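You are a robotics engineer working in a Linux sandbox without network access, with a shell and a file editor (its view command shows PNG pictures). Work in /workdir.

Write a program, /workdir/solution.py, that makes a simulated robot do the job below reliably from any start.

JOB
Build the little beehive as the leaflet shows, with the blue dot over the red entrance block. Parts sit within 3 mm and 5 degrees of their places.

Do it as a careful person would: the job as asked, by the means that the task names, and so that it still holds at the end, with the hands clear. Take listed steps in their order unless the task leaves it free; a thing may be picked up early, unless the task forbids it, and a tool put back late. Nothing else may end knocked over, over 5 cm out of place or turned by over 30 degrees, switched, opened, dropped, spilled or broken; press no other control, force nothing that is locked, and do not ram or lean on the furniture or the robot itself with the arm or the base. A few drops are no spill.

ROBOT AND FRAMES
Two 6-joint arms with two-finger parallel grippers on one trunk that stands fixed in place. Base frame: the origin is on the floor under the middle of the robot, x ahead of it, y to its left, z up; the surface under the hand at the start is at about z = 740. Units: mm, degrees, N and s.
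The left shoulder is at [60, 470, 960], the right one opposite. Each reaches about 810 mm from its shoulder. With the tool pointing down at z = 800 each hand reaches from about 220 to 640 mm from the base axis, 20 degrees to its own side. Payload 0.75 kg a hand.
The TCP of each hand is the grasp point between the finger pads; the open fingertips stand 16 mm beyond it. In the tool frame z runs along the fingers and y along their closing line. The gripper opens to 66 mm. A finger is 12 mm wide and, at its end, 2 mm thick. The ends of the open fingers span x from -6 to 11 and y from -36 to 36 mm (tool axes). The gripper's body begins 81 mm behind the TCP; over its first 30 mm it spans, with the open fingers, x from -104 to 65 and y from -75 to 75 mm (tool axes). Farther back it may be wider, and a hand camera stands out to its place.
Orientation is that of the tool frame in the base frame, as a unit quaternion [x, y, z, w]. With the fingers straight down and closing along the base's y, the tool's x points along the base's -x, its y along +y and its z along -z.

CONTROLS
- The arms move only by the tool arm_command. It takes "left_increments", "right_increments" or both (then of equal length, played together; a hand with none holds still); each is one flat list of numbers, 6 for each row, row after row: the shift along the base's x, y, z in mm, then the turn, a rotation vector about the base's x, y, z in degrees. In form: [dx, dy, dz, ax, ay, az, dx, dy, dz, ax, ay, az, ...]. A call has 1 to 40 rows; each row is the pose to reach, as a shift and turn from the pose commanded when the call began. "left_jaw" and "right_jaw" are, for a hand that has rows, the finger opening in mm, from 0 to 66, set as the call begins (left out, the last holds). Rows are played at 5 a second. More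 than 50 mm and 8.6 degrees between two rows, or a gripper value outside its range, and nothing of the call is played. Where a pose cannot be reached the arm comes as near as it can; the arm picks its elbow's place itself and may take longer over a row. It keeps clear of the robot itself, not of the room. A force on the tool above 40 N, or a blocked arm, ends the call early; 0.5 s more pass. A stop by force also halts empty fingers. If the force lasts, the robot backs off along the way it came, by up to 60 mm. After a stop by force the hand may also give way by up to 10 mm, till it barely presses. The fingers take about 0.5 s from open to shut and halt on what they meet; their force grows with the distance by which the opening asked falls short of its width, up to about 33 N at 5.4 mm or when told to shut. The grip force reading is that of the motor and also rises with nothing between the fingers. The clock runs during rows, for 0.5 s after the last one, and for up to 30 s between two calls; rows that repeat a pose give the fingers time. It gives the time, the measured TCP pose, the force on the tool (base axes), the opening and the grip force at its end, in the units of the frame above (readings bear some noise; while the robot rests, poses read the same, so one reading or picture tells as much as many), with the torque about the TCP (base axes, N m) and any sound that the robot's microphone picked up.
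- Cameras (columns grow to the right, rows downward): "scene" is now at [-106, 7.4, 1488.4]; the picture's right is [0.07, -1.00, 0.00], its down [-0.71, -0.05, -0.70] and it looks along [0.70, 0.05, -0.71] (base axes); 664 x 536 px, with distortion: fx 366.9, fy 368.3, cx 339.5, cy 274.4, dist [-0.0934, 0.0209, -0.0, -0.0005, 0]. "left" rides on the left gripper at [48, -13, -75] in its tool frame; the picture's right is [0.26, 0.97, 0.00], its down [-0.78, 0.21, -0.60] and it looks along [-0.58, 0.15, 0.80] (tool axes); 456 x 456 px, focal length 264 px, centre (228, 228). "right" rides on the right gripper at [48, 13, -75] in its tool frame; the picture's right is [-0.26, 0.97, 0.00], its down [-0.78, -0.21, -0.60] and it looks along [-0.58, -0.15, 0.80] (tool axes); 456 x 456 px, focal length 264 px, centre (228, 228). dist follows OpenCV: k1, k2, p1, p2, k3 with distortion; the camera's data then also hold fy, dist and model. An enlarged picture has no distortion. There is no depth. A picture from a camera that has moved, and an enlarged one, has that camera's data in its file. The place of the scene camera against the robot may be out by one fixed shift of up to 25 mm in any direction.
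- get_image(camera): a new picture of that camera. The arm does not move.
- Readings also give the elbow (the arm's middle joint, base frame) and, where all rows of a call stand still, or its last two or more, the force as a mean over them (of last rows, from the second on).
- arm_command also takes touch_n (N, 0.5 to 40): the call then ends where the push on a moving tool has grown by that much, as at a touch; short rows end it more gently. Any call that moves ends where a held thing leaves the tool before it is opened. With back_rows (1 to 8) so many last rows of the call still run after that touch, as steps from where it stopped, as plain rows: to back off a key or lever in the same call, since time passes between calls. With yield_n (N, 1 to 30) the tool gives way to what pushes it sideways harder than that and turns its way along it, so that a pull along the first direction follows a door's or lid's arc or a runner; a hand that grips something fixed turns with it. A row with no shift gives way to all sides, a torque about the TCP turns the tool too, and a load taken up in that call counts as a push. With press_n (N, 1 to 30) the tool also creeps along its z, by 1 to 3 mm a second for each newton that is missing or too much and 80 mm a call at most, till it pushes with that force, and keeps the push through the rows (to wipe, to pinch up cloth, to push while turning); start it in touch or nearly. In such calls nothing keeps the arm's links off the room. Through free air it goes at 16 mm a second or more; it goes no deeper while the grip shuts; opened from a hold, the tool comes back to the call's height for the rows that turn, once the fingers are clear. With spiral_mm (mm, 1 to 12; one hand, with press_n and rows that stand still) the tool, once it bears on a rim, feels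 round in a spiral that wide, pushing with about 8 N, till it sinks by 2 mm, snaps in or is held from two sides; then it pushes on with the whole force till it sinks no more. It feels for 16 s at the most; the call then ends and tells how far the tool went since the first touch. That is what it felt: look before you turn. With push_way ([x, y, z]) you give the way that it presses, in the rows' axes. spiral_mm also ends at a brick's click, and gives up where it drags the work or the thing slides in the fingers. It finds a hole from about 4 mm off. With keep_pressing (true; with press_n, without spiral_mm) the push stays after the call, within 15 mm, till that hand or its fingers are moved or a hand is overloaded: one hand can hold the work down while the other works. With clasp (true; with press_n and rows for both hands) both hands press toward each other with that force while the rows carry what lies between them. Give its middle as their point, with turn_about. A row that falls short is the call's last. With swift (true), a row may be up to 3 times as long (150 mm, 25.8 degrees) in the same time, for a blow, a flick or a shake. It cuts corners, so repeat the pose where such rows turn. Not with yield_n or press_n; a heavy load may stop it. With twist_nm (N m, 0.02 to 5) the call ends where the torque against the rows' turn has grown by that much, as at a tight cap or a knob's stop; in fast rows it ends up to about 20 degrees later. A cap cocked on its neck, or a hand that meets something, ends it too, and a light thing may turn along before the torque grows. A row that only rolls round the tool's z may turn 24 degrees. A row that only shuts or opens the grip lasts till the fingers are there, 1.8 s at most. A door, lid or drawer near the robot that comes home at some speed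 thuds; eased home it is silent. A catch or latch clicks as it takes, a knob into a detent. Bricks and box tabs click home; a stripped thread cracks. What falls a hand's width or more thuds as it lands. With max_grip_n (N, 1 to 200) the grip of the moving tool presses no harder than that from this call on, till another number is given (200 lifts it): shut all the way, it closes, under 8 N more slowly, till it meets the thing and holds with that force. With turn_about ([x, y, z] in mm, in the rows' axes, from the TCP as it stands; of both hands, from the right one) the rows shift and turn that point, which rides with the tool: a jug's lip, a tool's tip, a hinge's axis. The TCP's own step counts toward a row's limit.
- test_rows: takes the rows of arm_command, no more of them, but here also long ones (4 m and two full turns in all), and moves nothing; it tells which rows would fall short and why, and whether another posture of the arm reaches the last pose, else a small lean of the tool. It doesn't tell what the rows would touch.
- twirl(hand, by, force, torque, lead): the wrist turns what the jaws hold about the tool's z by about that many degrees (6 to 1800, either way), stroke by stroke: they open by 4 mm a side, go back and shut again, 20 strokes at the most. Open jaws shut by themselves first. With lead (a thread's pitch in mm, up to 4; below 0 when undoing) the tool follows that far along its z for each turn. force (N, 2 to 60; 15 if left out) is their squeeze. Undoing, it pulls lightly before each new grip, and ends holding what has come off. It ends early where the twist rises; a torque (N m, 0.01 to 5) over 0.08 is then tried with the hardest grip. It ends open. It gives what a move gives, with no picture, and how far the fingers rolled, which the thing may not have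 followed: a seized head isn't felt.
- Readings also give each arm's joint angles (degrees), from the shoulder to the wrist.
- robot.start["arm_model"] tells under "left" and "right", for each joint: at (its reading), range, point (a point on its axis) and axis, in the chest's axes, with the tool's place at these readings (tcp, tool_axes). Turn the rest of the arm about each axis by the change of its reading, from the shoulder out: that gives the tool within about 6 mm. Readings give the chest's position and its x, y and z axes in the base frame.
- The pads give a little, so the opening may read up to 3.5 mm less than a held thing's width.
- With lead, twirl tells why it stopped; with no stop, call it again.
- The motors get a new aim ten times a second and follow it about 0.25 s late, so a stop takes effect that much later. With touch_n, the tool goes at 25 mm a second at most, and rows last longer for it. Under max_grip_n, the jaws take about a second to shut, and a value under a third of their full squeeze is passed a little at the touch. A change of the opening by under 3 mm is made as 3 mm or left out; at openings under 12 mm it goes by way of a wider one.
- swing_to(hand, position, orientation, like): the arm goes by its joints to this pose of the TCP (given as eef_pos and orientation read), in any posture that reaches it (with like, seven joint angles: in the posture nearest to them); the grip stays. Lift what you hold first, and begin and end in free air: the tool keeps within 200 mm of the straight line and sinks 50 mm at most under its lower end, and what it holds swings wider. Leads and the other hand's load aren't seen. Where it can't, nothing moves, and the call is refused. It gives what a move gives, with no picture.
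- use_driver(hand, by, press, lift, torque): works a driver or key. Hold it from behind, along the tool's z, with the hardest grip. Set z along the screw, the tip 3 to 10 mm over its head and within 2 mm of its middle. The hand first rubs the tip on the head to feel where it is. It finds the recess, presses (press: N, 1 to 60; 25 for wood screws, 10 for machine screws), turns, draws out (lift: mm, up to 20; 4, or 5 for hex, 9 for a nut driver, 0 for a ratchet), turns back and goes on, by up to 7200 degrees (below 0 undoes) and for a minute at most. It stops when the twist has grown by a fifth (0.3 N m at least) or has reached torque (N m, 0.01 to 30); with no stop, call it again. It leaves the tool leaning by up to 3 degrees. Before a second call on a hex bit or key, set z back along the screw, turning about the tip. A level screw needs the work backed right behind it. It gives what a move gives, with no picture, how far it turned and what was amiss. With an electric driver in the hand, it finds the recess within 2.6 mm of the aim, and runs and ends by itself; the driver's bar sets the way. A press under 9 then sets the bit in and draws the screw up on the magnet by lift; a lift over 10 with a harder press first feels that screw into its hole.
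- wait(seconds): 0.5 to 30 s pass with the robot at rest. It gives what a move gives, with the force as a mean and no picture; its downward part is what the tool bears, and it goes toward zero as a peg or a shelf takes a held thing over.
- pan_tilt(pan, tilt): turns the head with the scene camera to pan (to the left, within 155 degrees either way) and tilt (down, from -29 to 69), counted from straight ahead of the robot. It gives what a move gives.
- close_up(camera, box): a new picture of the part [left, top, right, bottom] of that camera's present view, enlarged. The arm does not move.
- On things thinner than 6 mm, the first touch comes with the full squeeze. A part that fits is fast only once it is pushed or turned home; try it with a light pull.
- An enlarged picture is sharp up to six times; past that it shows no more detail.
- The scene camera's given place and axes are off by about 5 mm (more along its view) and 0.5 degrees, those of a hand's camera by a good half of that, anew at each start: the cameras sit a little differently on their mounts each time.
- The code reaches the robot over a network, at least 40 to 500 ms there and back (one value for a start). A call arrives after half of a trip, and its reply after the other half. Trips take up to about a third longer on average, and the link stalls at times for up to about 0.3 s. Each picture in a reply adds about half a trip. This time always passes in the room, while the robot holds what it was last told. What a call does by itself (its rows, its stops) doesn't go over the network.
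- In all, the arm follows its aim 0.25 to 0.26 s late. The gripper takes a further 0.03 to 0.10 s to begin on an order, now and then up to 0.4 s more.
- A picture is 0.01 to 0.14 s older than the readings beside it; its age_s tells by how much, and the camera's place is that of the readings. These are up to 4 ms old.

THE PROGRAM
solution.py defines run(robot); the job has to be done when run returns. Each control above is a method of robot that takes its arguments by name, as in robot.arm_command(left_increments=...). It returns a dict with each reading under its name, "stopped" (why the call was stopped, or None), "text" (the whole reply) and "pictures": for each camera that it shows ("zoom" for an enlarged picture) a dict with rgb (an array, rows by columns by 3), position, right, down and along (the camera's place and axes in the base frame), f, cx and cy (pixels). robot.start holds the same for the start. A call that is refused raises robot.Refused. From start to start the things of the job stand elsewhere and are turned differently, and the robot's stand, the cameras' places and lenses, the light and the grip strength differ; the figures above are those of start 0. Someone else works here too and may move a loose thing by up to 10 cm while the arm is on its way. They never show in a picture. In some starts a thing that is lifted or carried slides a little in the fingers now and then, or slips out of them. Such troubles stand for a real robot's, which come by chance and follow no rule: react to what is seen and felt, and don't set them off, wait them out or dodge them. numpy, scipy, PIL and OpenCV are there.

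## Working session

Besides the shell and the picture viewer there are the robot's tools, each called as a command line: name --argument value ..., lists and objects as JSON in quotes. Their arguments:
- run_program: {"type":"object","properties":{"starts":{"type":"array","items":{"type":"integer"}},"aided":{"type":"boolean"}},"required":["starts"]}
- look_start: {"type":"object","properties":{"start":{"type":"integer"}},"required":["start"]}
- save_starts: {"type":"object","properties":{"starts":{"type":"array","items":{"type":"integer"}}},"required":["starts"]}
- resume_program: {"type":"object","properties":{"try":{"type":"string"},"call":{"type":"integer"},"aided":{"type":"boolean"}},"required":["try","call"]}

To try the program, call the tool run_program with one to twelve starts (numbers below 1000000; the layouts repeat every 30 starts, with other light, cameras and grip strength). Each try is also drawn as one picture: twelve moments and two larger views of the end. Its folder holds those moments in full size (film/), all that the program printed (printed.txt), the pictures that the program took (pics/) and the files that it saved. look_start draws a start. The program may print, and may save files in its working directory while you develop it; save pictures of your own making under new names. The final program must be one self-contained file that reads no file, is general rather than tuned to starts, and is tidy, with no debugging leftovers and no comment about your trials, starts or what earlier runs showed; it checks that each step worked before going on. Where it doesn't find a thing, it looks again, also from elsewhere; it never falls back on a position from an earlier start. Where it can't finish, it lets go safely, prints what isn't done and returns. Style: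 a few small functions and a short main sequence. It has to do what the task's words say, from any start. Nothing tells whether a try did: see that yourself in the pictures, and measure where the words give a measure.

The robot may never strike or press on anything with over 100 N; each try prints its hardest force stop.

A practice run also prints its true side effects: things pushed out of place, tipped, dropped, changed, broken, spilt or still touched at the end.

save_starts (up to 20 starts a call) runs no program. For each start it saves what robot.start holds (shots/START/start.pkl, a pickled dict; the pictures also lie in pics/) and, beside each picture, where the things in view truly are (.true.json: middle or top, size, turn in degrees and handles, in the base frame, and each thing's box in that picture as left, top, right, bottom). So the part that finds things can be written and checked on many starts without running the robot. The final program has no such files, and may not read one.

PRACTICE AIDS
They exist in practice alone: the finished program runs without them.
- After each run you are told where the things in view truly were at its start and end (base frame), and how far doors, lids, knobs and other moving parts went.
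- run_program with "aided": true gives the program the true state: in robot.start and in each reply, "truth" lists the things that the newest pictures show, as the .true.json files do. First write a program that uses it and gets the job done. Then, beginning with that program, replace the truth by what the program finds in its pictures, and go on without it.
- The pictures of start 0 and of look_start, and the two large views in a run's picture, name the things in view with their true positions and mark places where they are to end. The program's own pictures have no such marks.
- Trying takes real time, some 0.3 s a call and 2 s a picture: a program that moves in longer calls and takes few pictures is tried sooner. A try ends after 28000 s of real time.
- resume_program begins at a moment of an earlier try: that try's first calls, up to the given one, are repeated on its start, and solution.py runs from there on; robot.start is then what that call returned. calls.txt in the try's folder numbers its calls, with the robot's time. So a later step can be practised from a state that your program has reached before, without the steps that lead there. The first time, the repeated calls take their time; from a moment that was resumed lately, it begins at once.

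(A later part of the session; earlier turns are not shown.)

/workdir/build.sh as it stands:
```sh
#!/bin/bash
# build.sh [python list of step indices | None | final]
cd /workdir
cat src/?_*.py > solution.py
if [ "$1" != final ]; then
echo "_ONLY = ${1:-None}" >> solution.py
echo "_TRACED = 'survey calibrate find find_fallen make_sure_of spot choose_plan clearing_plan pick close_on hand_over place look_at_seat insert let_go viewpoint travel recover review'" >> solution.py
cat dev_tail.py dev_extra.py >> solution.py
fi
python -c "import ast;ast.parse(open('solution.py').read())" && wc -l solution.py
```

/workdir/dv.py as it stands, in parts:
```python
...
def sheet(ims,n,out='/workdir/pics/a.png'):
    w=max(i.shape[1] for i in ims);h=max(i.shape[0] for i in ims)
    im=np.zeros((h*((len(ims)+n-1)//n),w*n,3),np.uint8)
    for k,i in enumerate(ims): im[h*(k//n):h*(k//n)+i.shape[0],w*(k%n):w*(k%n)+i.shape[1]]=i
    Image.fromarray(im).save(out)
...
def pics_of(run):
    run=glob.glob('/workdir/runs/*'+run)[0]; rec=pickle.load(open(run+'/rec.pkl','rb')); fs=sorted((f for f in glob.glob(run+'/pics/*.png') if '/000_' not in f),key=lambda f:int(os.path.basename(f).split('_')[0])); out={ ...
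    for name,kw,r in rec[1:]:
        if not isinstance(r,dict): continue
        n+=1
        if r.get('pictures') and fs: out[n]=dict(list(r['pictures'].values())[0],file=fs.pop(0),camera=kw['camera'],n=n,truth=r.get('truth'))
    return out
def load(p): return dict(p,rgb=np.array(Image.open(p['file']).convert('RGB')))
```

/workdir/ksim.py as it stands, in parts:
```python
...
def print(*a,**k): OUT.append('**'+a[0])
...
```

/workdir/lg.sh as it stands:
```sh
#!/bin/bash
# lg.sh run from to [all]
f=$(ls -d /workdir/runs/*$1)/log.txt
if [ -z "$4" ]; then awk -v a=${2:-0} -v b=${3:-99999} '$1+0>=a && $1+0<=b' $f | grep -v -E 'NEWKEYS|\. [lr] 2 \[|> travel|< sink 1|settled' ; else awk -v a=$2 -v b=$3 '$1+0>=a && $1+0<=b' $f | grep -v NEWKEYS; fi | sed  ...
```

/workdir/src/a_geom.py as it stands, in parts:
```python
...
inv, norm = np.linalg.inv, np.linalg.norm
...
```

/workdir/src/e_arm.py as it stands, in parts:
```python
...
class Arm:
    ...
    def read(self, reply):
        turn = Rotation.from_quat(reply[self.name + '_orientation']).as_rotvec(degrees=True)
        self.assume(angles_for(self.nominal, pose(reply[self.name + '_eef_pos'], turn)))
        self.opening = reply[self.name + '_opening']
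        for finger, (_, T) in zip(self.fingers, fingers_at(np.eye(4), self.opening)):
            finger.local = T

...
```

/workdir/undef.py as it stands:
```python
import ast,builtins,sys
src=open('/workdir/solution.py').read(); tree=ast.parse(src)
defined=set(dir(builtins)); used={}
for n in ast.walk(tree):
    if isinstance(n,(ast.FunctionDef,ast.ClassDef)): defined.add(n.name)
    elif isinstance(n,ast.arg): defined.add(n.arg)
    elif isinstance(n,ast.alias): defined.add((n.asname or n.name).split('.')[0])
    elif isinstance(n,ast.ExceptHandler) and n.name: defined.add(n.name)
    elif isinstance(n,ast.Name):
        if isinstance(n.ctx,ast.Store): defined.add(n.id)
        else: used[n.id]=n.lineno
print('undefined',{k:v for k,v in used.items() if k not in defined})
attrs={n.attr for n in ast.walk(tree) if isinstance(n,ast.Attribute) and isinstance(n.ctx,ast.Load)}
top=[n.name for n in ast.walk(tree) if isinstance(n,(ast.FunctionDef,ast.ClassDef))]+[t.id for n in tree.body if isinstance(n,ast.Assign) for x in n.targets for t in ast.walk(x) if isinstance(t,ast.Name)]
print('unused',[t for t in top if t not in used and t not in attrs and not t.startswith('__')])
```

```bash
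cd /workdir && ./lg.sh 017_start120 196 262 all | cut -c1-200; ls pics | head -50; python -c "
import json; d=json.load(open('shots/11/pics/000_scene.true.json')); print({k:(v if k!='things' else v[:3]) for k,v in d.items()})"
```

```text
 197 420 = track floor 0.73 [0.74, 0.68, 0.75] [498.4 88.2 740.4] [-0.2 0.1 -92.2] d [-0.2 -0. 0. -0. 0. 0.] TRUE d=[-7. -7.6 -6.3] yaw -92.0 tilt 0 z [740.0, 792.0]
 197 420 = track feeder 0.74 [0.87, 0.76, 0.68] [497.1 12.9 899.3] [-7. -6.9 88.1] d [0. -0. -0.2 0. 0. 0.] TRUE d=[-7.9 -7.4 -0.5] yaw -92.0 tilt 10 z [891.0, 1019.0]
 198 423 . r 2 [1.5 -0.6 -2.6 0. 0.5 -0.2] at [473.4, -4.4, 1002.7] F [-13.0, -12.3, -5.0] op 3.1 22.3 
 198 423 settled [-0.17, -0.13, 0.07, 0.23, -0.18, -0.04] q [44.1 38. 49. 14.7 66.3 130.]
 199 425 . r 5 [0.2 -0.6 -15.3 -1.1 0.9 -0.1] at [474.5, -3.9, 993.3] F [0.2, -0.4, 2.1] op 3.1 21.7 
 200 427 . r 8 [5.1 4. -10.1 -0.9 0.9 -0.4] at [477.7, -0.8, 976.7] F [-12.5, -11.2, -4.0] op 3.1 22.3 
 201 429 . r 5 [-0. 3.3 -9.6 -0.8 0.8 0.2] at [479.3, 1.2, 967.6] F [-13.2, -13.0, -4.0] op 3.1 21.8 
 202 431 . r 8 [6.5 -1. -16.5 -1.1 1.2 -0.5] at [481.8, 3.6, 950.6] F [-12.8, -13.5, -2.7] op 3.1 21.6 
 203 433 . r 8 [2. 2.4 -17. -0.8 1.1 -0.] at [484.2, 5.5, 934.2] F [-14.7, -14.4, -3.6] op 3.1 22.2 
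 204 435 . r 8 [1.5 2. -16.3 -0.6 0.7 0.3] at [485.8, 6.7, 919.3] F [-14.9, -13.8, -3.1] op 3.1 22.4 
 205 437 . r 8 [-3.9 1.9 -22. -1.3 0.7 0.8] at [486.8, 6.6, 901.2] F [2.6, 1.1, 3.2] op 3.1 22.5 
 206 440 . r 8 [1.9 -0.3 -16.8 -0.1 0.5 -0.1] at [486.4, 6.2, 883.5] F [-3.4, -1.5, 1.4] op 3.1 22.2 
 207 441 . r 6 [-1.8 1.9 -13.1 -0.1 0.1 0.3] at [485.9, 9.1, 875.2] F [-11.3, -11.3, 2.2] op 3.1 22.2 
 207 441 SINK feeder True [0. 0.] from [-0.3 0.3 130.3 -6.3 -6.3 0.1] to [1.7 1.2 1.6 0. -0.1 -0.]
 208 443 . r 3 [7.1 -0.8 26.1 1.4 -1.5 -0.7] at [485.9, 9.1, 875.5] F [10.9, 11.4, -2.6] op 3.1 22.7 
 209 444 . r 4 [-1.2 -2.6 -11.2 -0.6 0.5 0.3] at [486.0, 9.8, 875.0] F [13.8, 15.6, 2.2] op 3.1 22.5 
 210 445 . r 3 [1.8 0.1 3.4 0. 0.1 -0.6] at [486.8, 7.0, 877.3] F [-6.6, -5.4, -2.9] op 3.1 22.3 
 211 447 . r 5 [-2.9 -1.9 -18.5 -0.9 1. 0.3] at [487.3, 8.3, 876.1] F [-0.2, 0.0, 5.0] op 3.1 22.0 
 212 448 . r 3 [2.7 1.7 18.5 0.9 -1.1 -0.3] at [487.1, 8.1, 876.1] F [3.0, 4.5, -2.2] op 3.1 22.4 
 213 449 . r 4 [-2.3 -2.5 -11.2 -0.6 0.4 0.6] at [487.1, 8.1, 876.1] F [1.5, 3.3, 2.3] op 3.1 22.0 
 213 449 CENTRE feeder 3 [1.6 1.1 1.6] [1.4 -0.5 2.6]
 213 449 > let_go right 12.00
 214 450 . r 3 [-1.3 6.1 7.1 1.3 -0.3 -0.4] {'right_jaw': 12.0} at [488.0, 7.3, 876.1] F [-7.2, -6.8, -1.9] op 12.2 0.1 
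 215 453 . r 9 [-0.3 -26. 49. 0. -0.2 -0.2] at [486.5, -14.6, 916.9] F [8.1, 9.5, -1.3] op 12.2 0.1 
 218 453 = track floor 0.70 [0.59, 0.72, 0.7] [498.2 87.3 740.4] [-0.2 0.1 -92.5] d [0.9 -0.2 0. -0. 0. -0.3] TRUE d=[-6.8 -7.7 -6.3] yaw -93.0 tilt 0 z [740.0, 792.0]
 218 453 = track feeder 0.70 [0.68, 0.82, 0.61] [497.1 14.7 763.8] [-0. 0.1 87.5] d [-0.1 0. -0. 0. 0. -0.] TRUE d=[-7.1 -7.8 0.2] yaw -93.0 tilt 0 z [764.0, 878.0]
 218 453 < place cpu 6.8
 218 453 SEATED feeder False [2.8 -1.3 -0.1 0. 0.2 -0.] TRUE d=[-7.1 -7.8 0.2] yaw -93.0 tilt 0 z [764.0, 878.0]
 218 453 > review
 219 453 > choose_plan feeder
 219 453 < choose_plan P(4.7 V(right 2.3 G(4,[6. 0. 108.5],tilt 25,side 0)) V(right 2.4 G(4,[6. 0. 108.5],tilt 25,side 0)) [495.7 12.1 763.9] [-0.1 -0.1 87.5]) cpu 5.2
 219 453 > pick feeder V(right 2.3 G(4,[6. 0. 108.5],tilt 25,side 0))
 219 453 > close_on right feeder G(4,[6. 0. 108.5],tilt 25,side 0) 16.00
 220 462 . r 2 [-1.3 7.8 -6.5 -1.4 0.5 -0.5] at [486.7, -11.9, 924.8] F [-12.8, -13.1, -3.3] op 12.2 0.0 
 221 463 . r 3 [0.7 -2.5 6.8 0.4 -0.4 0.] {'right_jaw': 16.0} at [487.2, -11.7, 925.3] F [-5.5, -5.8, -1.5] op 16.3 0.1 
 223 463 = track floor 0.69 [0.6, 0.71] [498.2 87.3 740.4] [-0.2 0.1 -92.5] d [-0. 0. -0. -0. 0. 0.] TRUE d=[-6.8 -7.8 -6.3] yaw -93.0 tilt 0 z [740.0, 792.0]
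 223 463 = track feeder 0.67 [0.69, 0.62] [497.1 14.8 763.7] [0. 0.1 87.5] d [0.1 -0. -0. 0. -0. -0.] TRUE d=[-7.1 -7.9 0.3] yaw -93.0 tilt 0 z [764.0, 878.0]
 224 467 . r 8 [-0.1 16.2 -34.5 -0.2 0.6 0.3] at [486.5, 2.5, 896.2] F [-13.2, -15.4, -0.9] op 16.3 0.2 
 224 467 settled [2.14, -0.85, -0.38, -0.2, 0.24, -0.09] q [43.8 51.9 41.4 14.3 68.6 131.]
 226 467 = track floor 0.68 [0.62, 0.7] [498.2 87.3 740.4] [-0.2 0.1 -92.5] d [0. -0. -0. -0. 0. 0.] TRUE d=[-6.8 -7.8 -6.3] yaw -93.0 tilt 0 z [740.0, 792.0]
 226 467 = track feeder 0.63 [0.69, 0.56] [497.1 14.8 763.7] [0. 0.1 87.5] d [0. 0. -0. 0. -0. 0.] TRUE d=[-7.1 -7.9 0.3] yaw -93.0 tilt 0 z [764.0, 878.0]
 227 470 . r 6 [1.3 7.5 -21. -0.2 0.1 0.1] at [488.4, 10.1, 877.7] F [-8.5, -7.8, 0.9] op 16.3 0.0 
 228 472 . r 2 [-1.4 -4.5 -8.4 -0.9 0.9 -0.1] at [486.9, 10.2, 873.3] F [7.5, 7.9, 5.9] op 16.3 0.0 
 229 472 . r 2 [3.6 2.4 15.7 1. -1.6 0.4] at [486.1, 9.3, 874.2] F [-8.4, -7.5, -3.5] op 16.3 0.2 
 230 474 . r 2 [1.1 -2.1 -2.6 0. 0.6 -0.9] at [487.3, 9.5, 874.5] F [6.6, 8.0, 1.4] op 16.3 0.0 
 230 474 settled [-0.47, -0.35, 0.28, 0.07, -0.3, 0.15] q [44.3 55.3 39. 14. 68.2 131.5]
 231 475 . r 3 [-2.1 1.4 -0.3 -0.2 -0. 0.4] {'right_jaw': 0.0} at [487.2, 8.6, 874.5] F [-9.9, -9.1, 1.0] op 3.1 22.2 
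 232 476 . r 4 [1.3 -0.3 25.3 0.7 -1. -0.3] at [488.4, 9.0, 889.1] F [-5.3, -4.6, -4.0] op 3.1 21.9 
 233 479 . r 10 [-6.3 -5.2 38.6 0.7 -0.6 -0.2] at [484.2, 4.8, 929.4] F [16.6, 16.7, 0.5] op 3.1 21.8 
 234 482 . r 11 [-9.4 -4.3 44.4 3. -3.3 0.9] at [478.8, 1.9, 973.9] F [16.3, 15.4, 2.2] op 3.1 21.6 
 235 484 . r 11 [-7. -9.4 43. 3.6 -3.7 0.1] at [470.3, -5.1, 1017.3] F [12.5, 12.8, 1.9] op 3.1 21.9 
 235 484 settled [-1.0, -0.7, 2.87, 0.5, -0.21, -0.04] q [44.4 36. 50.2 14.4 65.5 130.3]
 235 484 > place feeder V(right 2.4 G(4,[6. 0. 108.5],tilt 25,side 0))
 235 484 > viewpoint left
 236 486 . r 2 [1.8 -5.2 2.3 -0.4 0.3 -0.9] at [470.2, -8.8, 1020.5] F [13.8, 13.0, 2.3] op 3.1 22.2 
 236 486 > travel left
 237 487 . l 2 [-9.9 -7.2 11.6 -0.6 -0.2 -0.9] at [488.2, 153.2, 1008.3] F [9.4, -2.9, -2.6] op 66.0 0.0 
 237 487 > insert right
 237 487 > look_at_seat right 2.00
 240 487 = track floor 0.70 [0.74, 0.67, 0.68] [498.1 87.3 740.4] [-0.2 0.1 -92.5] d [0.1 -0.1 0. 0. 0. -0.] TRUE d=[-6.8 -7.7 -6.3] yaw -93.0 tilt 0 z [740.0, 792.0]
 240 487 = track feeder 0.74 [0.84, 0.76, 0.68] [495.2 9.2 912.3] [-7.5 -7.3 87.6] d [-2.1 1.1 0.8 0.2 0.2 -0.3] TRUE d=[-7.5 -7.3 -0.4] yaw -92.0 tilt 11 z [904.0, 1033.0]
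 241 490 . r 2 [1.3 7. -10.5 -0.2 0.3 1.] at [471.2, -7.6, 1021.2] F [-12.0, -11.7, -5.5] op 3.1 22.5 
 241 490 settled [-0.53, 0.57, -1.23, -0.13, -0.04, 0.24] q [44.2 35.6 50.2 14.1 65.8 130.6]
 242 491 . r 6 [0.5 4. -16.6 -1.1 0.9 0.3] at [472.5, -5.7, 1004.9] F [-11.7, -11.6, -4.7] op 3.1 21.4 
 242 491 > look_at_seat right 1.00
 245 491 = track floor 0.69 [0.71, 0.67, 0.69] [498. 87.3 740.4] [-0.2 0.1 -92.5] d [0. -0.1 0. -0. 0. 0.] TRUE d=[-6.6 -7.7 -6.3] yaw -93.0 tilt 0 z [740.0, 792.0]
 245 491 = track feeder 0.71 [0.87, 0.73, 0.64] [495.7 10.9 896.] [-6.5 -6.4 87.8] d [-0.1 -0.2 -0.2 -0.1 0.1 0.] TRUE d=[-6.9 -6.8 -0.3] yaw -92.0 tilt 9 z [889.0, 1016.0]
 246 494 . r 2 [2.1 -0.7 -1.2 0.3 0.3 -0.4] at [472.5, -4.6, 1004.8] F [-11.5, -11.4, -5.2] op 3.1 21.7 
 247 495 . r 2 [0.5 -3.2 -7. -0.6 0.5 -0.] at [473.5, -5.9, 1000.8] F [3.7, 4.0, 2.3] op 3.1 21.6 
 248 496 . r 2 [-2.4 4.4 5.8 0.3 -0.4 0.1] at [474.7, -4.9, 1003.2] F [-2.6, -4.5, -0.5] op 3.1 22.4 
 249 497 . r 2 [-3.2 -2.1 13.6 0.7 -0.9 0.2] at [473.8, -5.6, 1005.4] F [12.7, 11.7, 1.9] op 3.1 22.1 
 250 498 . r 2 [0.5 2. -18.3 -1.1 1.3 0.1] at [474.1, -5.4, 1001.8] F [3.4, 3.1, 2.9] op 3.1 21.8 
 251 499 . r 2 [-0.3 0.7 13.1 1. -0.8 -0.1] at [472.3, -5.0, 1004.4] F [-8.3, -8.5, -4.6] op 3.1 21.5 
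 252 500 . r 2 [1.4 -2.4 -3.8 -0.3 0.1 0.1] at [472.4, -4.2, 1005.2] F [-5.0, -5.0, -2.9] op 3.1 22.4 
 253 501 . r 2 [1. 0.2 -9.7 -0.6 0.6 -0.2] at [472.6, -4.2, 1002.5] F [3.8, 2.9, 3.3] op 3.1 21.9 
 253 501 settled [0.06, -0.22, 0.58, -0.05, 0.15, 0.01] q [44.3 37.6 49.8 14.5 65.6 130.2]
 254 503 . r 5 [2.3 1.5 -6.2 -0.4 0.2 0.] at [474.1, -3.9, 992.6] F [-7.9, -6.4, -3.0] op 3.1 22.2 
 255 505 . r 8 [2.9 2.9 -16.5 -1.2 1.6 -0.3] at [477.7, -1.2, 975.1] F [-12.8, -12.2, -5.1] op 3.1 22.1 
 256 506 . r 4 [1.4 1.7 -8.8 -0.7 0.7 0.1] at [478.5, 0.9, 965.1] F [-13.2, -13.1, -3.6] op 3.1 22.0 
 257 509 . r 8 [3.5 2.2 -19.3 -1.4 1.3 -0.3] at [480.9, 2.7, 946.5] F [-13.6, -12.9, -3.6] op 3.1 21.8 
 258 511 . r 8 [4.4 0.3 -18.8 -0.9 1.1 -0.3] at [482.9, 4.3, 928.2] F [-13.0, -12.1, -1.9] op 3.1 21.8 
 259 513 . r 8 [1.6 1.8 -18.3 -0.6 0.7 0.2] at [485.4, 6.5, 909.2] F [-14.8, -13.5, -2.2] op 3.1 21.8 
 260 515 . r 8 [-2.2 2.1 -21.9 -0.8 0.7 0.6] at [485.7, 6.0, 889.7] F [-9.1, -8.3, 0.1] op 3.1 21.9 
 261 517 . r 8 [2.6 -1.6 -19.6 -0.2 0.2 -0.1] at [487.0, 8.6, 874.9] F [-3.4, -3.3, 3.5] op 3.1 22.1 
 261 517 SINK feeder True [0. 0.] from [0.9 -0. 130.1 -6.3 -6.5 -0.] to [2.3 -1.5 1.1 -0.2 -0.3 -0.3]
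 262 518 . r 3 [2.5 1.9 25.1 1.4 -1.5 -0.2] at [486.5, 7.2, 877.0] F [-1.3, -0.7, -4.2] op 3.1 22.2 
a.png
b.png
block.png
board.png
box.png
f.png
feeder.png
floor.png
frame.png
ov0.png
ov12.png
ov18.png
ov24.png
ov6.png
r.png
rack.png
rest.png
roof.png
screen.png
t0.png
t1.png
{'time_s': 0.0, 'things': [{'name': 'hive floor', 'centre': [483.0, 154.0, 766.0], 'size': [232.0, 169.0, 52.0], 'yaw': 2.0, 'tilt': 0, 'foot_top_z': [740.0, 792.0], 'box': [285, 265, 350, 334]}, {'name': 'entrance block', 'centre': [306.0, 245.0, 748.0], 'size': [60.0, 15.0, 16.0], 'yaw': 43.0, 'tilt': 0, 'foot_top_z': [740.0, 755.0], 'box': [269, 336, 285, 358]}, {'name': 'hive box', 'centre': [526.0, 436.0, 795.0], 'size': [214.0, 130.0, 110.0], 'yaw': -89.0, 'tilt': 0, 'foot_top_z': [740.0, 850.0], 'box': [189, 243, 275, 302]}]}
```

View /workdir/runs/018_start11/pics/000_scene.png

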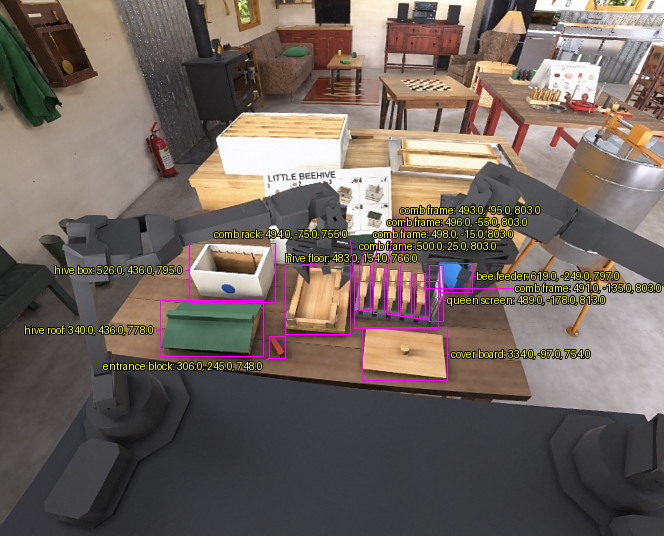

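```bash
cd /workdir && ls runs | head -30; for d in runs/00[1-5]*; do echo $d $(ls $d $d/pics 2>/dev/null| head -20 | tr '\n' ' '); done | cut -c1-300
```

```text
002_start1
004_start0
005_start0
006_start12
006_start2
006_start5
007_start12
007_start2
007_start7
008_start2
008_start4
008_start9
009_start2
009_start4
009_start9
010_start4
010_start9
011_start13
011_start2
012_start0
012_start14
012_start15
012_start18
012_start2
012_start22
013_start31
013_start33
013_start35
013_start36
013_start37
runs/002_start1 runs/002_start1:
runs/004_start0 runs/004_start0: calls.txt film.png printed.txt solution.py
runs/005_start0 runs/005_start0: calls.txt film.png log.pkl printed.txt solution.py
```

```bash
cd /workdir && python - <<'EOF'
import pickle,numpy as np
from PIL import Image
L=pickle.load(open('runs/005_start0/log.pkl','rb'))
for e in L[:40]:
    r=[x for x in e if isinstance(x,dict)]
    print([x if not isinstance(x,dict) else {k:(v if k in('box','camera') else list(v) if k=='pictures' else None) for k,v in x.items() if k in('box','camera','pictures')} for x in e][:4])
EOF
tail -12 dv.py; grep -m3 -A2 'spot scene leaflet' runs/017_start120/log.txt | cut -c1-150
```

```text
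[0, 'start', {}, {'pictures': ['scene', 'right', 'left']}]
[1, 'swing_to', {}, {'pictures': []}]
[2, 'arm_command', {}, {'pictures': []}]
[3, 'arm_command', {}, {'pictures': []}]
[4, 'get_image', {'camera': 'left'}, {'pictures': ['left']}]
[5, 'arm_command', {}, {'pictures': []}]
[6, 'arm_command', {}, {'pictures': []}]
[7, 'arm_command', {}, {'pictures': []}]
[8, 'arm_command', {}, {'pictures': []}]
[9, 'arm_command', {}, {'pictures': []}]
[10, 'arm_command', {}, {'pictures': []}]
[11, 'arm_command', {}, {'pictures': []}]
[12, 'arm_command', {}, {'pictures': []}]
[13, 'arm_command', {}, {'pictures': []}]
[14, 'arm_command', {}, {'pictures': []}]
[15, 'arm_command', {}, {'pictures': []}]
[16, 'arm_command', {}, {'pictures': []}]
[17, 'arm_command', {}, {'pictures': []}]
[18, 'arm_command', {}, {'pictures': []}]
[19, 'arm_command', {}, {'pictures': []}]
[20, 'arm_command', {}, {'pictures': []}]
[21, 'arm_command', {}, {'pictures': []}]
[22, 'arm_command', {}, {'pictures': []}]
[23, 'arm_command', {}, {'pictures': []}]
[24, 'arm_command', {}, {'pictures': []}]
[25, 'arm_command', {}, {'pictures': []}]
[26, 'arm_command', {}, {'pictures': []}]
[27, 'get_image', {'camera': 'left'}, {'pictures': ['left']}]
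[28, 'close_up', {'camera': 'left', 'box': [114, 60, 342, 288]}, {'pictures': ['zoom']}]
[29, 'arm_command', {}, {'pictures': []}]
[30, 'arm_command', {}, {'pictures': []}]
[31, 'get_image', {'camera': 'left'}, {'pictures': ['left']}]
[32, 'close_up', {'camera': 'left', 'box': [114, 60, 342, 288]}, {'pictures': ['zoom']}]
[33, 'arm_command', {}, {'pictures': []}]
[34, 'get_image', {'camera': 'left'}, {'pictures': ['left']}]
[35, 'close_up', {'camera': 'left', 'box': [114, 60, 342, 288]}, {'pictures': ['zoom']}]
[36, 'arm_command', {}, {'pictures': []}]
[37, 'arm_command', {}, {'pictures': []}]
[38, 'get_image', {'camera': 'left'}, {'pictures': ['left']}]
[39, 'close_up', {'camera': 'left', 'box': [114, 60, 342, 288]}, {'pictures': ['zoom']}]
    Image.fromarray(im).save(out)
def undist(p):
    K=np.array([[p['f'],0,p['cx']-.5],[0,p['fy'],p['cy']-.5],[0,0,1]]); N=K.copy(); N[1,1]=p['f']
    return dict(p,rgb=cv2.undistort(p['rgb'],K,np.array(p['dist']),None,N))
def pics_of(run):
    run=glob.glob('/workdir/runs/*'+run)[0]; rec=pickle.load(open(run+'/rec.pkl','rb')); fs=sorted((f for f in glob.glob(run+'/pics/*.png') if '/000_' not in f),key=lambda f:int(os.path.basename(f).split('_')[0])); out={}; n=0
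    for name,kw,r in rec[1:]:
        if not isinstance(r,dict): continue
        n+=1
        if r.get('pictures') and fs: out[n]=dict(list(r['pictures'].values())[0],file=fs.pop(0),camera=kw['camera'],n=n,truth=r.get('truth'))
    return out
def load(p): return dict(p,rgb=np.array(Image.open(p['file']).convert('RGB')))
   7     5  > spot scene leaflet
   7     5   = best_fit leaflet 0.71 [0.71] [804.9  -3.1 740. ] [  0.    0.  -82.3] d [ 35.  -17.5   0.    0.    0.   37.7] 
   8     5   = best_fit leaflet 0.48 [0.48] [805.8  -2.8 740. ] [  0.   -0.  -82.2] d [-0.1  1.  -0.   0.  -0.   0.1] 
```

```bash
cd /workdir && cat > t3.py <<'EOF'
exec(open('dv.py').read())
import re
ims=[]
for run in ['017_start120','017_start125','017_start135','016_start103','017_start146','016_start101']:
    t=open(f'runs/{run}/log.txt').read(); n=[int(x) for x in re.findall(r'^ *(\d+) +\d+ += best_fit leaflet',t,re.M)][1]
    ims.append(load(pics_of(run)[n])['rgb'])
sheet(ims,3)
EOF
python t3.py
```

```text
(no output)
```

View /workdir/pics/a.png

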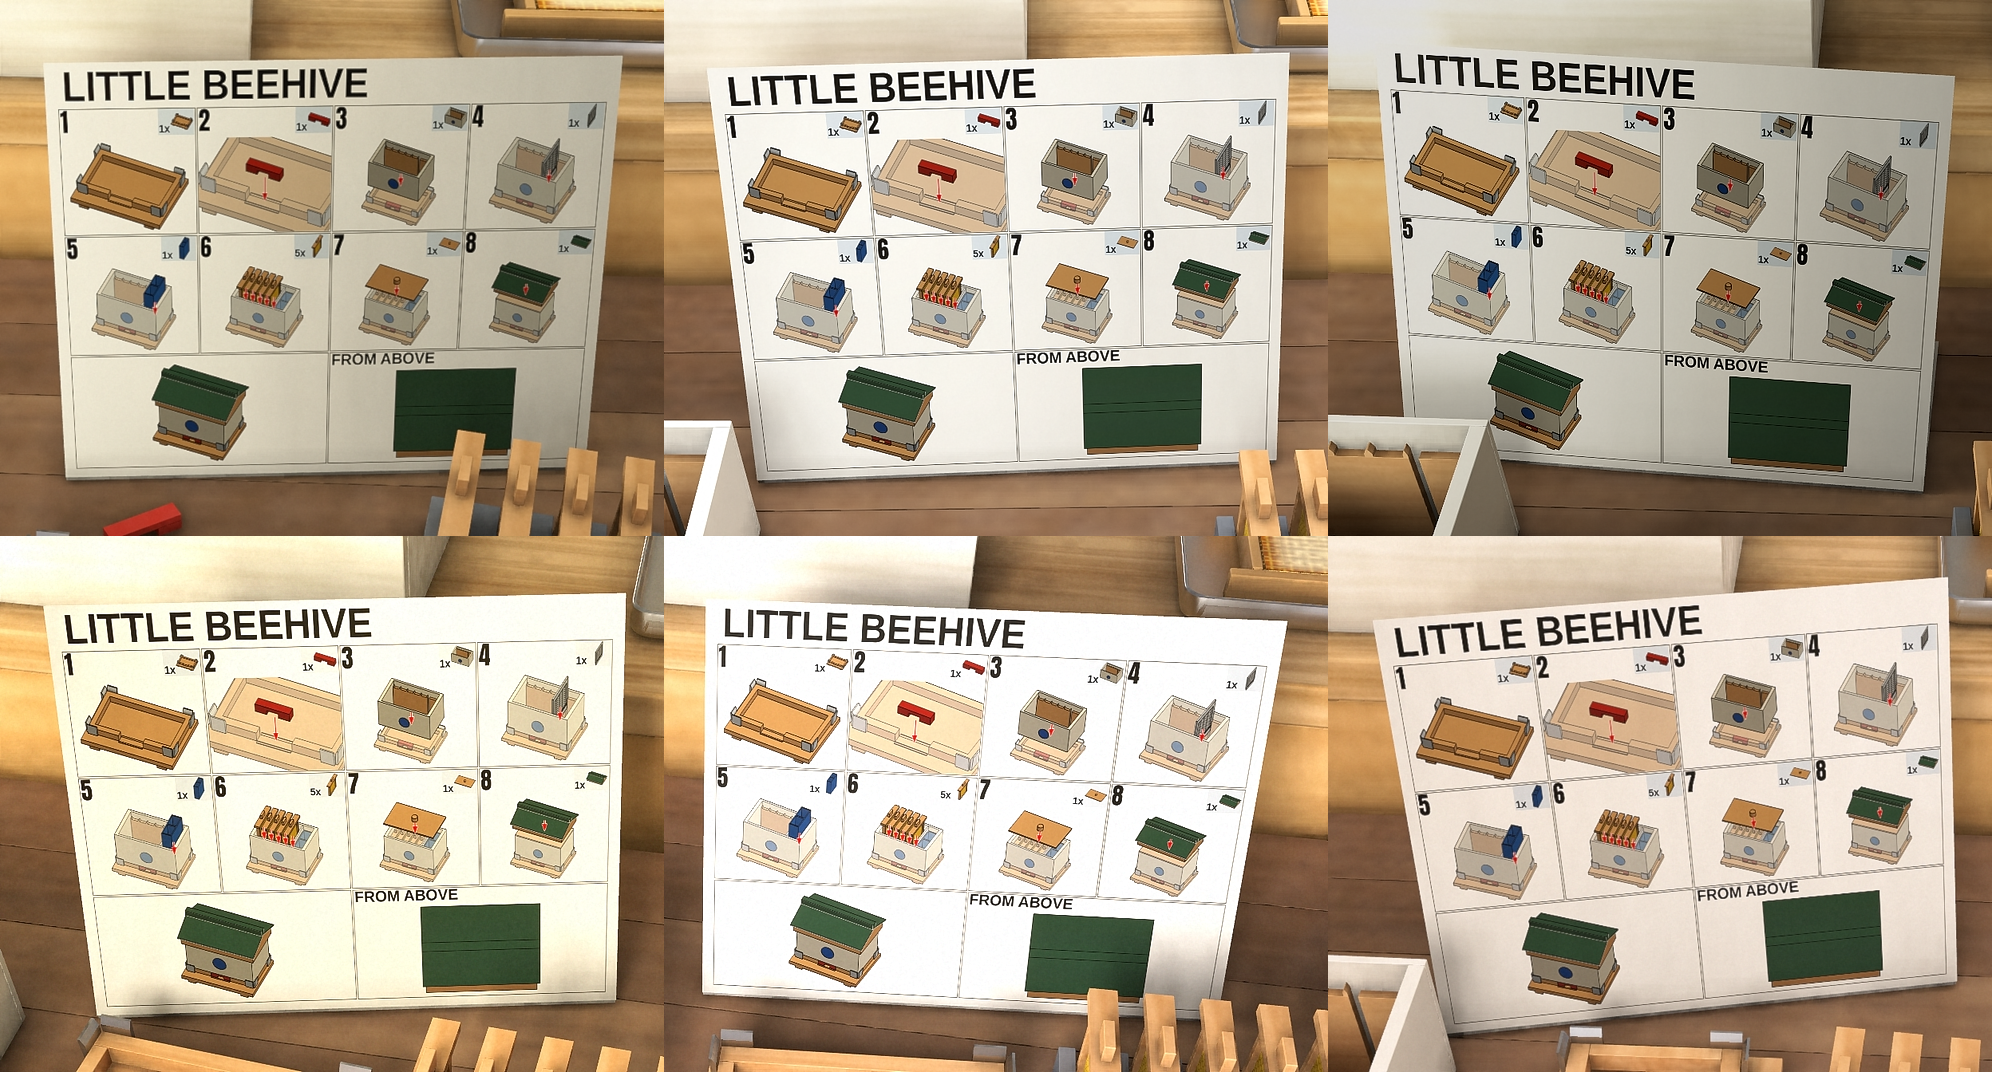

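```bash
cd /workdir && cat > tru.py <<'EOF'
import pickle,glob,sys,numpy as np
np.set_printoptions(precision=1,suppress=True,linewidth=200)
def rel(t,b,yaw):
    y=np.radians(yaw); R=np.array([[np.cos(y),np.sin(y),0],[-np.sin(y),np.cos(y),0],[0,0,1]]); return R@(np.array(t['centre'])-b['centre'])
ALL={}
for p in sys.argv[1:]:
  for d in sorted(glob.glob(f'runs/{p}*')):
    rec=pickle.load(open(d+'/rec.pkl','rb')); last={}
    for n,(name,kw,r) in enumerate(rec):
        if isinstance(r,dict) and r.get('truth') and r.get('pictures'):
            T=r['truth']; T=T['things'] if isinstance(T,dict) else T; N={t['name'].split()[-1]:t for t in T}
            for t in T:
                k=t['name'].split()[-1]; ref='floor' if k in('box','block') else 'box'
                if k in('floor','rack','leaflet') or ref not in N: continue
                v=rel(t,N[ref],N[ref]['yaw'])
                if k=='frame':
                    if abs(v[1])>10 or abs(v[2])>10: continue
                    i=round((v[0]+80)/28); k+=str(i); v=v-(-80+28*i,0,2)
                else: v=v-dict(box=(0,10.5,69),block=(0,-47,6),screen=(50,0,-9.5),feeder=(74.5,0,-14),board=(0,0,64),roof=(0,0,78))[k]
                last[k]=(v,(t['yaw']-N[ref]['yaw']+90)%180-90,t['tilt'],n)
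    print(d[5:],' '.join(f"{k[:2]+k[5:6]*(k[:2]=='fr')}:{np.linalg.norm(v):.1f}/{max(abs(y),t):.0f}" for k,(v,y,t,n) in sorted(last.items())))
    for k,(v,*_) in last.items(): ALL.setdefault(k,[]).append(v)
for k,v in sorted(ALL.items()): print(k,len(v),np.mean(v,0),np.std(v,0))
EOF
python tru.py 016 017
```

```text
016_start101 bl:1.2/0 bo:1.4/0 bo:1.3/0 fe:2.0/0 fr0:0.4/0 fr1:0.1/1 fr2:0.6/0 fr3:0.1/0 fr4:0.4/0 ro:0.0/0 sc:1.0/1
016_start103 bl:0.3/0 bo:0.0/0 bo:1.3/0 fe:0.4/0 fr0:1.1/0 fr1:0.2/0 fr2:0.9/0 fr3:1.3/1 fr4:0.8/1 ro:1.4/1 sc:0.6/0
016_start104 bl:0.9/0 bo:0.0/0 bo:0.5/0 fe:1.5/0 fr0:2.1/0 fr1:0.9/1 fr2:0.9/0 fr2:12.4/8 fr2:7.3/8 fr2:14.6/8 fr2:11.6/8 fr3:1.1/0 fr4:1.1/0 ro:1.0/0 sc:0.8/0
016_start106 bl:1.2/0 bo:1.4/0 bo:0.8/0 fe:0.8/0 fr0:0.2/0 fr1:1.0/0 fr2:0.8/0 fr3:1.0/0 fr4:1.1/0 ro:1.0/0 sc:0.6/0
016_start107 bl:0.3/0 bo:0.0/0 bo:0.1/0 fe:0.8/0 fr0:1.6/0 fr1:1.1/0 fr2:1.0/0 fr3:1.2/0 fr4:1.9/0 ro:1.4/0 sc:0.7/0
016_start112 bl:0.2/1 bo:1.0/0 bo:1.2/0 fe:0.6/0 fr0:1.1/1 fr1:1.7/0 fr2:0.9/1 fr3:0.3/1 fr4:1.2/0 ro:1.0/0 sc:0.6/1
016_start115 bl:1.0/0 bo:0.0/0 bo:0.6/0 fe:0.9/1 fr0:1.0/1 fr1:0.7/0 fr2:0.2/0 fr3:1.1/0 fr4:1.5/0 ro:1.0/0 sc:0.6/0
016_start91 bl:1.5/0 bo:0.0/1 bo:1.5/0 fe:0.4/1 fr0:1.2/0 fr1:1.3/0 fr2:1.7/0 fr3:1.0/0 fr4:1.1/0 ro:1.0/0 sc:0.8/0
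016_start94 bl:1.1/0 bo:1.0/0 bo:0.9/0 fe:0.3/0 fr0:1.1/0 fr1:0.5/0 fr2:0.8/1 fr3:0.5/0 fr4:0.2/0 ro:0.0/0 sc:0.7/1
016_start96 bl:0.5/0 bo:0.0/0 bo:0.7/0 fe:1.2/0 fr0:1.1/0 fr1:0.8/0 fr2:0.8/0 fr3:0.6/0 fr4:1.0/0 ro:1.4/0 sc:0.5/0
016_start98 bl:0.7/0 bo:1.4/0 bo:1.6/0 fe:2.2/0 fr0:0.9/0 fr1:1.5/0 fr2:1.2/0 fr2:16.8/15 fr3:1.8/0 fr4:1.1/0 ro:1.0/0 sc:1.1/0
016_start99 bl:1.3/0 bo:1.4/0 bo:1.0/0 fe:0.9/0 fr0:0.4/0 fr1:0.1/0 fr2:0.4/0 fr3:0.1/0 fr4:1.1/0 ro:1.4/0 sc:0.5/0
017_start120 bl:0.4/0 bo:1.0/1 bo:0.8/0 fe:1.6/0 fr0:1.5/0 fr1:1.2/1 fr2:0.2/1 fr2:15.7/6 fr3:1.0/0 fr4:1.0/0 ro:1.0/0 sc:0.6/1
017_start122 bl:0.2/0 bo:1.0/1 bo:0.5/0 fe:0.9/0 fr0:1.2/0 fr1:1.0/0 fr2:1.4/0 fr3:1.1/0 fr4:0.2/0 ro:1.4/0 sc:0.8/0
017_start123 bl:1.2/0 bo:0.0/0 bo:1.1/0 fe:1.0/0 fr0:0.4/0 fr1:0.8/0 fr2:0.5/0 fr2:13.6/13 fr2:11.2/13 fr3:0.8/0 fr4:0.5/0 ro:1.0/0 sc:0.6/0Traceback (most recent call last):
  File "/workdir/tru.py", line 19, in <module>
    else: v=v-dict(box=(0,10.5,69),block=(0,-47,6),screen=(50,0,-9.5),feeder=(74.5,0,-14),board=(0,0,64),roof=(0,0,78))[k]
              ~~~~~~~~~~~~~~~~~~~~~~~~~~~~~~~~~~~~~~~~~~~~~~~~~~~~~~~~~~~~~~~~~~~~~~~~~~~~~~~~~~~~~~~~~~~~~~~~~~~~~~~~~^^^
KeyError: 'comb'
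```

```bash
cd /workdir && sed -i "s/if k in('floor','rack','leaflet') or/if k not in('box','block','screen','feeder','frame','board','roof') or/; s/if abs(v\[1\])>10 or/if abs(v[0])>100 or abs(v[1])>10 or/" tru.py && python tru.py 016 017 | cut -c1-150 | tail -23; ./build.sh final && python undef.py && cp solution.py old/final_a.py
```

```text
017_start120 bl:0.4/0 bo:1.0/1 bo:0.8/0 fe:1.6/0 fr0:1.5/0 fr1:1.2/1 fr2:0.2/1 fr3:1.0/0 fr4:1.0/0 ro:1.0/0 sc:0.6/1
017_start122 bl:0.2/0 bo:1.0/1 bo:0.5/0 fe:0.9/0 fr0:1.2/0 fr1:1.0/0 fr2:1.4/0 fr3:1.1/0 fr4:0.2/0 ro:1.4/0 sc:0.8/0
017_start123 bl:1.2/0 bo:0.0/0 bo:1.1/0 fe:1.0/0 fr0:0.4/0 fr1:0.8/0 fr2:0.5/0 fr3:0.8/0 fr4:0.5/0 ro:1.0/0 sc:0.6/0
017_start125 bl:0.9/1 bo:1.0/0 bo:1.7/0 fe:0.5/0 fr0:1.2/1 fr1:0.5/0 fr2:0.1/0 fr3:0.3/0 fr4:0.8/0 ro:1.0/0 sc:0.6/0
017_start127 bl:0.5/0 bo:0.0/0 bo:0.9/0 fe:0.9/0 fr0:1.1/0 fr1:1.2/0 fr2:1.0/0 fr3:0.4/0 fr4:1.1/1 ro:1.0/0 sc:0.8/1
017_start130 bl:1.6/0 bo:1.0/0 bo:1.7/0 fe:2.2/0 fr0:1.4/0 fr1:0.9/0 fr2:1.1/0 fr3:0.2/0 fr4:0.5/0 ro:0.0/0 sc:1.3/0
017_start132 bl:1.2/0 bo:1.0/0 bo:0.5/0 fe:1.5/1 fr0:0.3/0 fr1:1.0/0 fr2:1.4/0 fr3:1.0/0 fr4:1.5/1 ro:0.0/0 sc:0.8/0
017_start135 bl:0.9/0 bo:1.4/0 bo:0.4/0 fe:3.5/0 fr0:1.1/0 fr1:0.8/0 fr2:1.4/0 fr3:1.6/1 fr4:2.1/1 ro:1.0/0 sc:0.6/1
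017_start138 bl:1.6/0 bo:1.0/0 bo:0.5/1 fe:1.3/0 fr0:1.6/1 fr1:0.4/0 fr2:0.3/1 fr3:1.0/0 fr4:1.0/0 ro:0.0/0 sc:0.7/1
017_start146 bl:1.0/0 bo:0.0/0 bo:0.5/1 fe:1.5/0 fr0:0.4/0 fr1:1.4/1 fr2:0.4/0 fr3:0.1/0 fr4:1.1/0 ro:1.0/1 sc:0.5/1
017_start36 bl:1.0/0 bo:0.0/0 bo:0.7/0 fe:1.0/0 fr0:1.1/0 fr1:0.8/0 fr2:0.7/0 fr3:1.0/0 fr4:1.1/0 ro:1.0/0 sc:0.5/1
017_start46 bl:0.5/0 bo:1.0/0 bo:1.5/1 fe:0.6/0 fr0:1.2/0 fr1:1.0/0 fr2:1.0/0 fr3:1.1/0 fr4:1.0/0 ro:0.0/0 sc:0.6/0
block 24 [-0.1  0.1  0. ] [0.8 0.6 0. ]
board 24 [0.  0.2 0. ] [0.6 0.7 0. ]
box 24 [-0.1  0.   0. ] [0.8 0.7 0. ]
feeder 24 [-0.5  0.3  0. ] [1.1 0.7 0. ]
frame0 24 [0.2 0.4 0. ] [0.6 0.9 0. ]
frame1 24 [0.2 0.1 0. ] [0.6 0.7 0. ]
frame2 24 [0.2 0.1 0. ] [0.6 0.7 0. ]
frame3 24 [0.3 0.1 0. ] [0.7 0.6 0. ]
frame4 24 [0.  0.2 0. ] [0.8 0.8 0. ]
roof 24 [-0.2  0.1  0. ] [0.6 0.7 0. ]
screen 24 [ 0.2  0.  -0.5] [0.2 0.5 0. ]
1778 solution.py
undefined {}
unused ['run']
```

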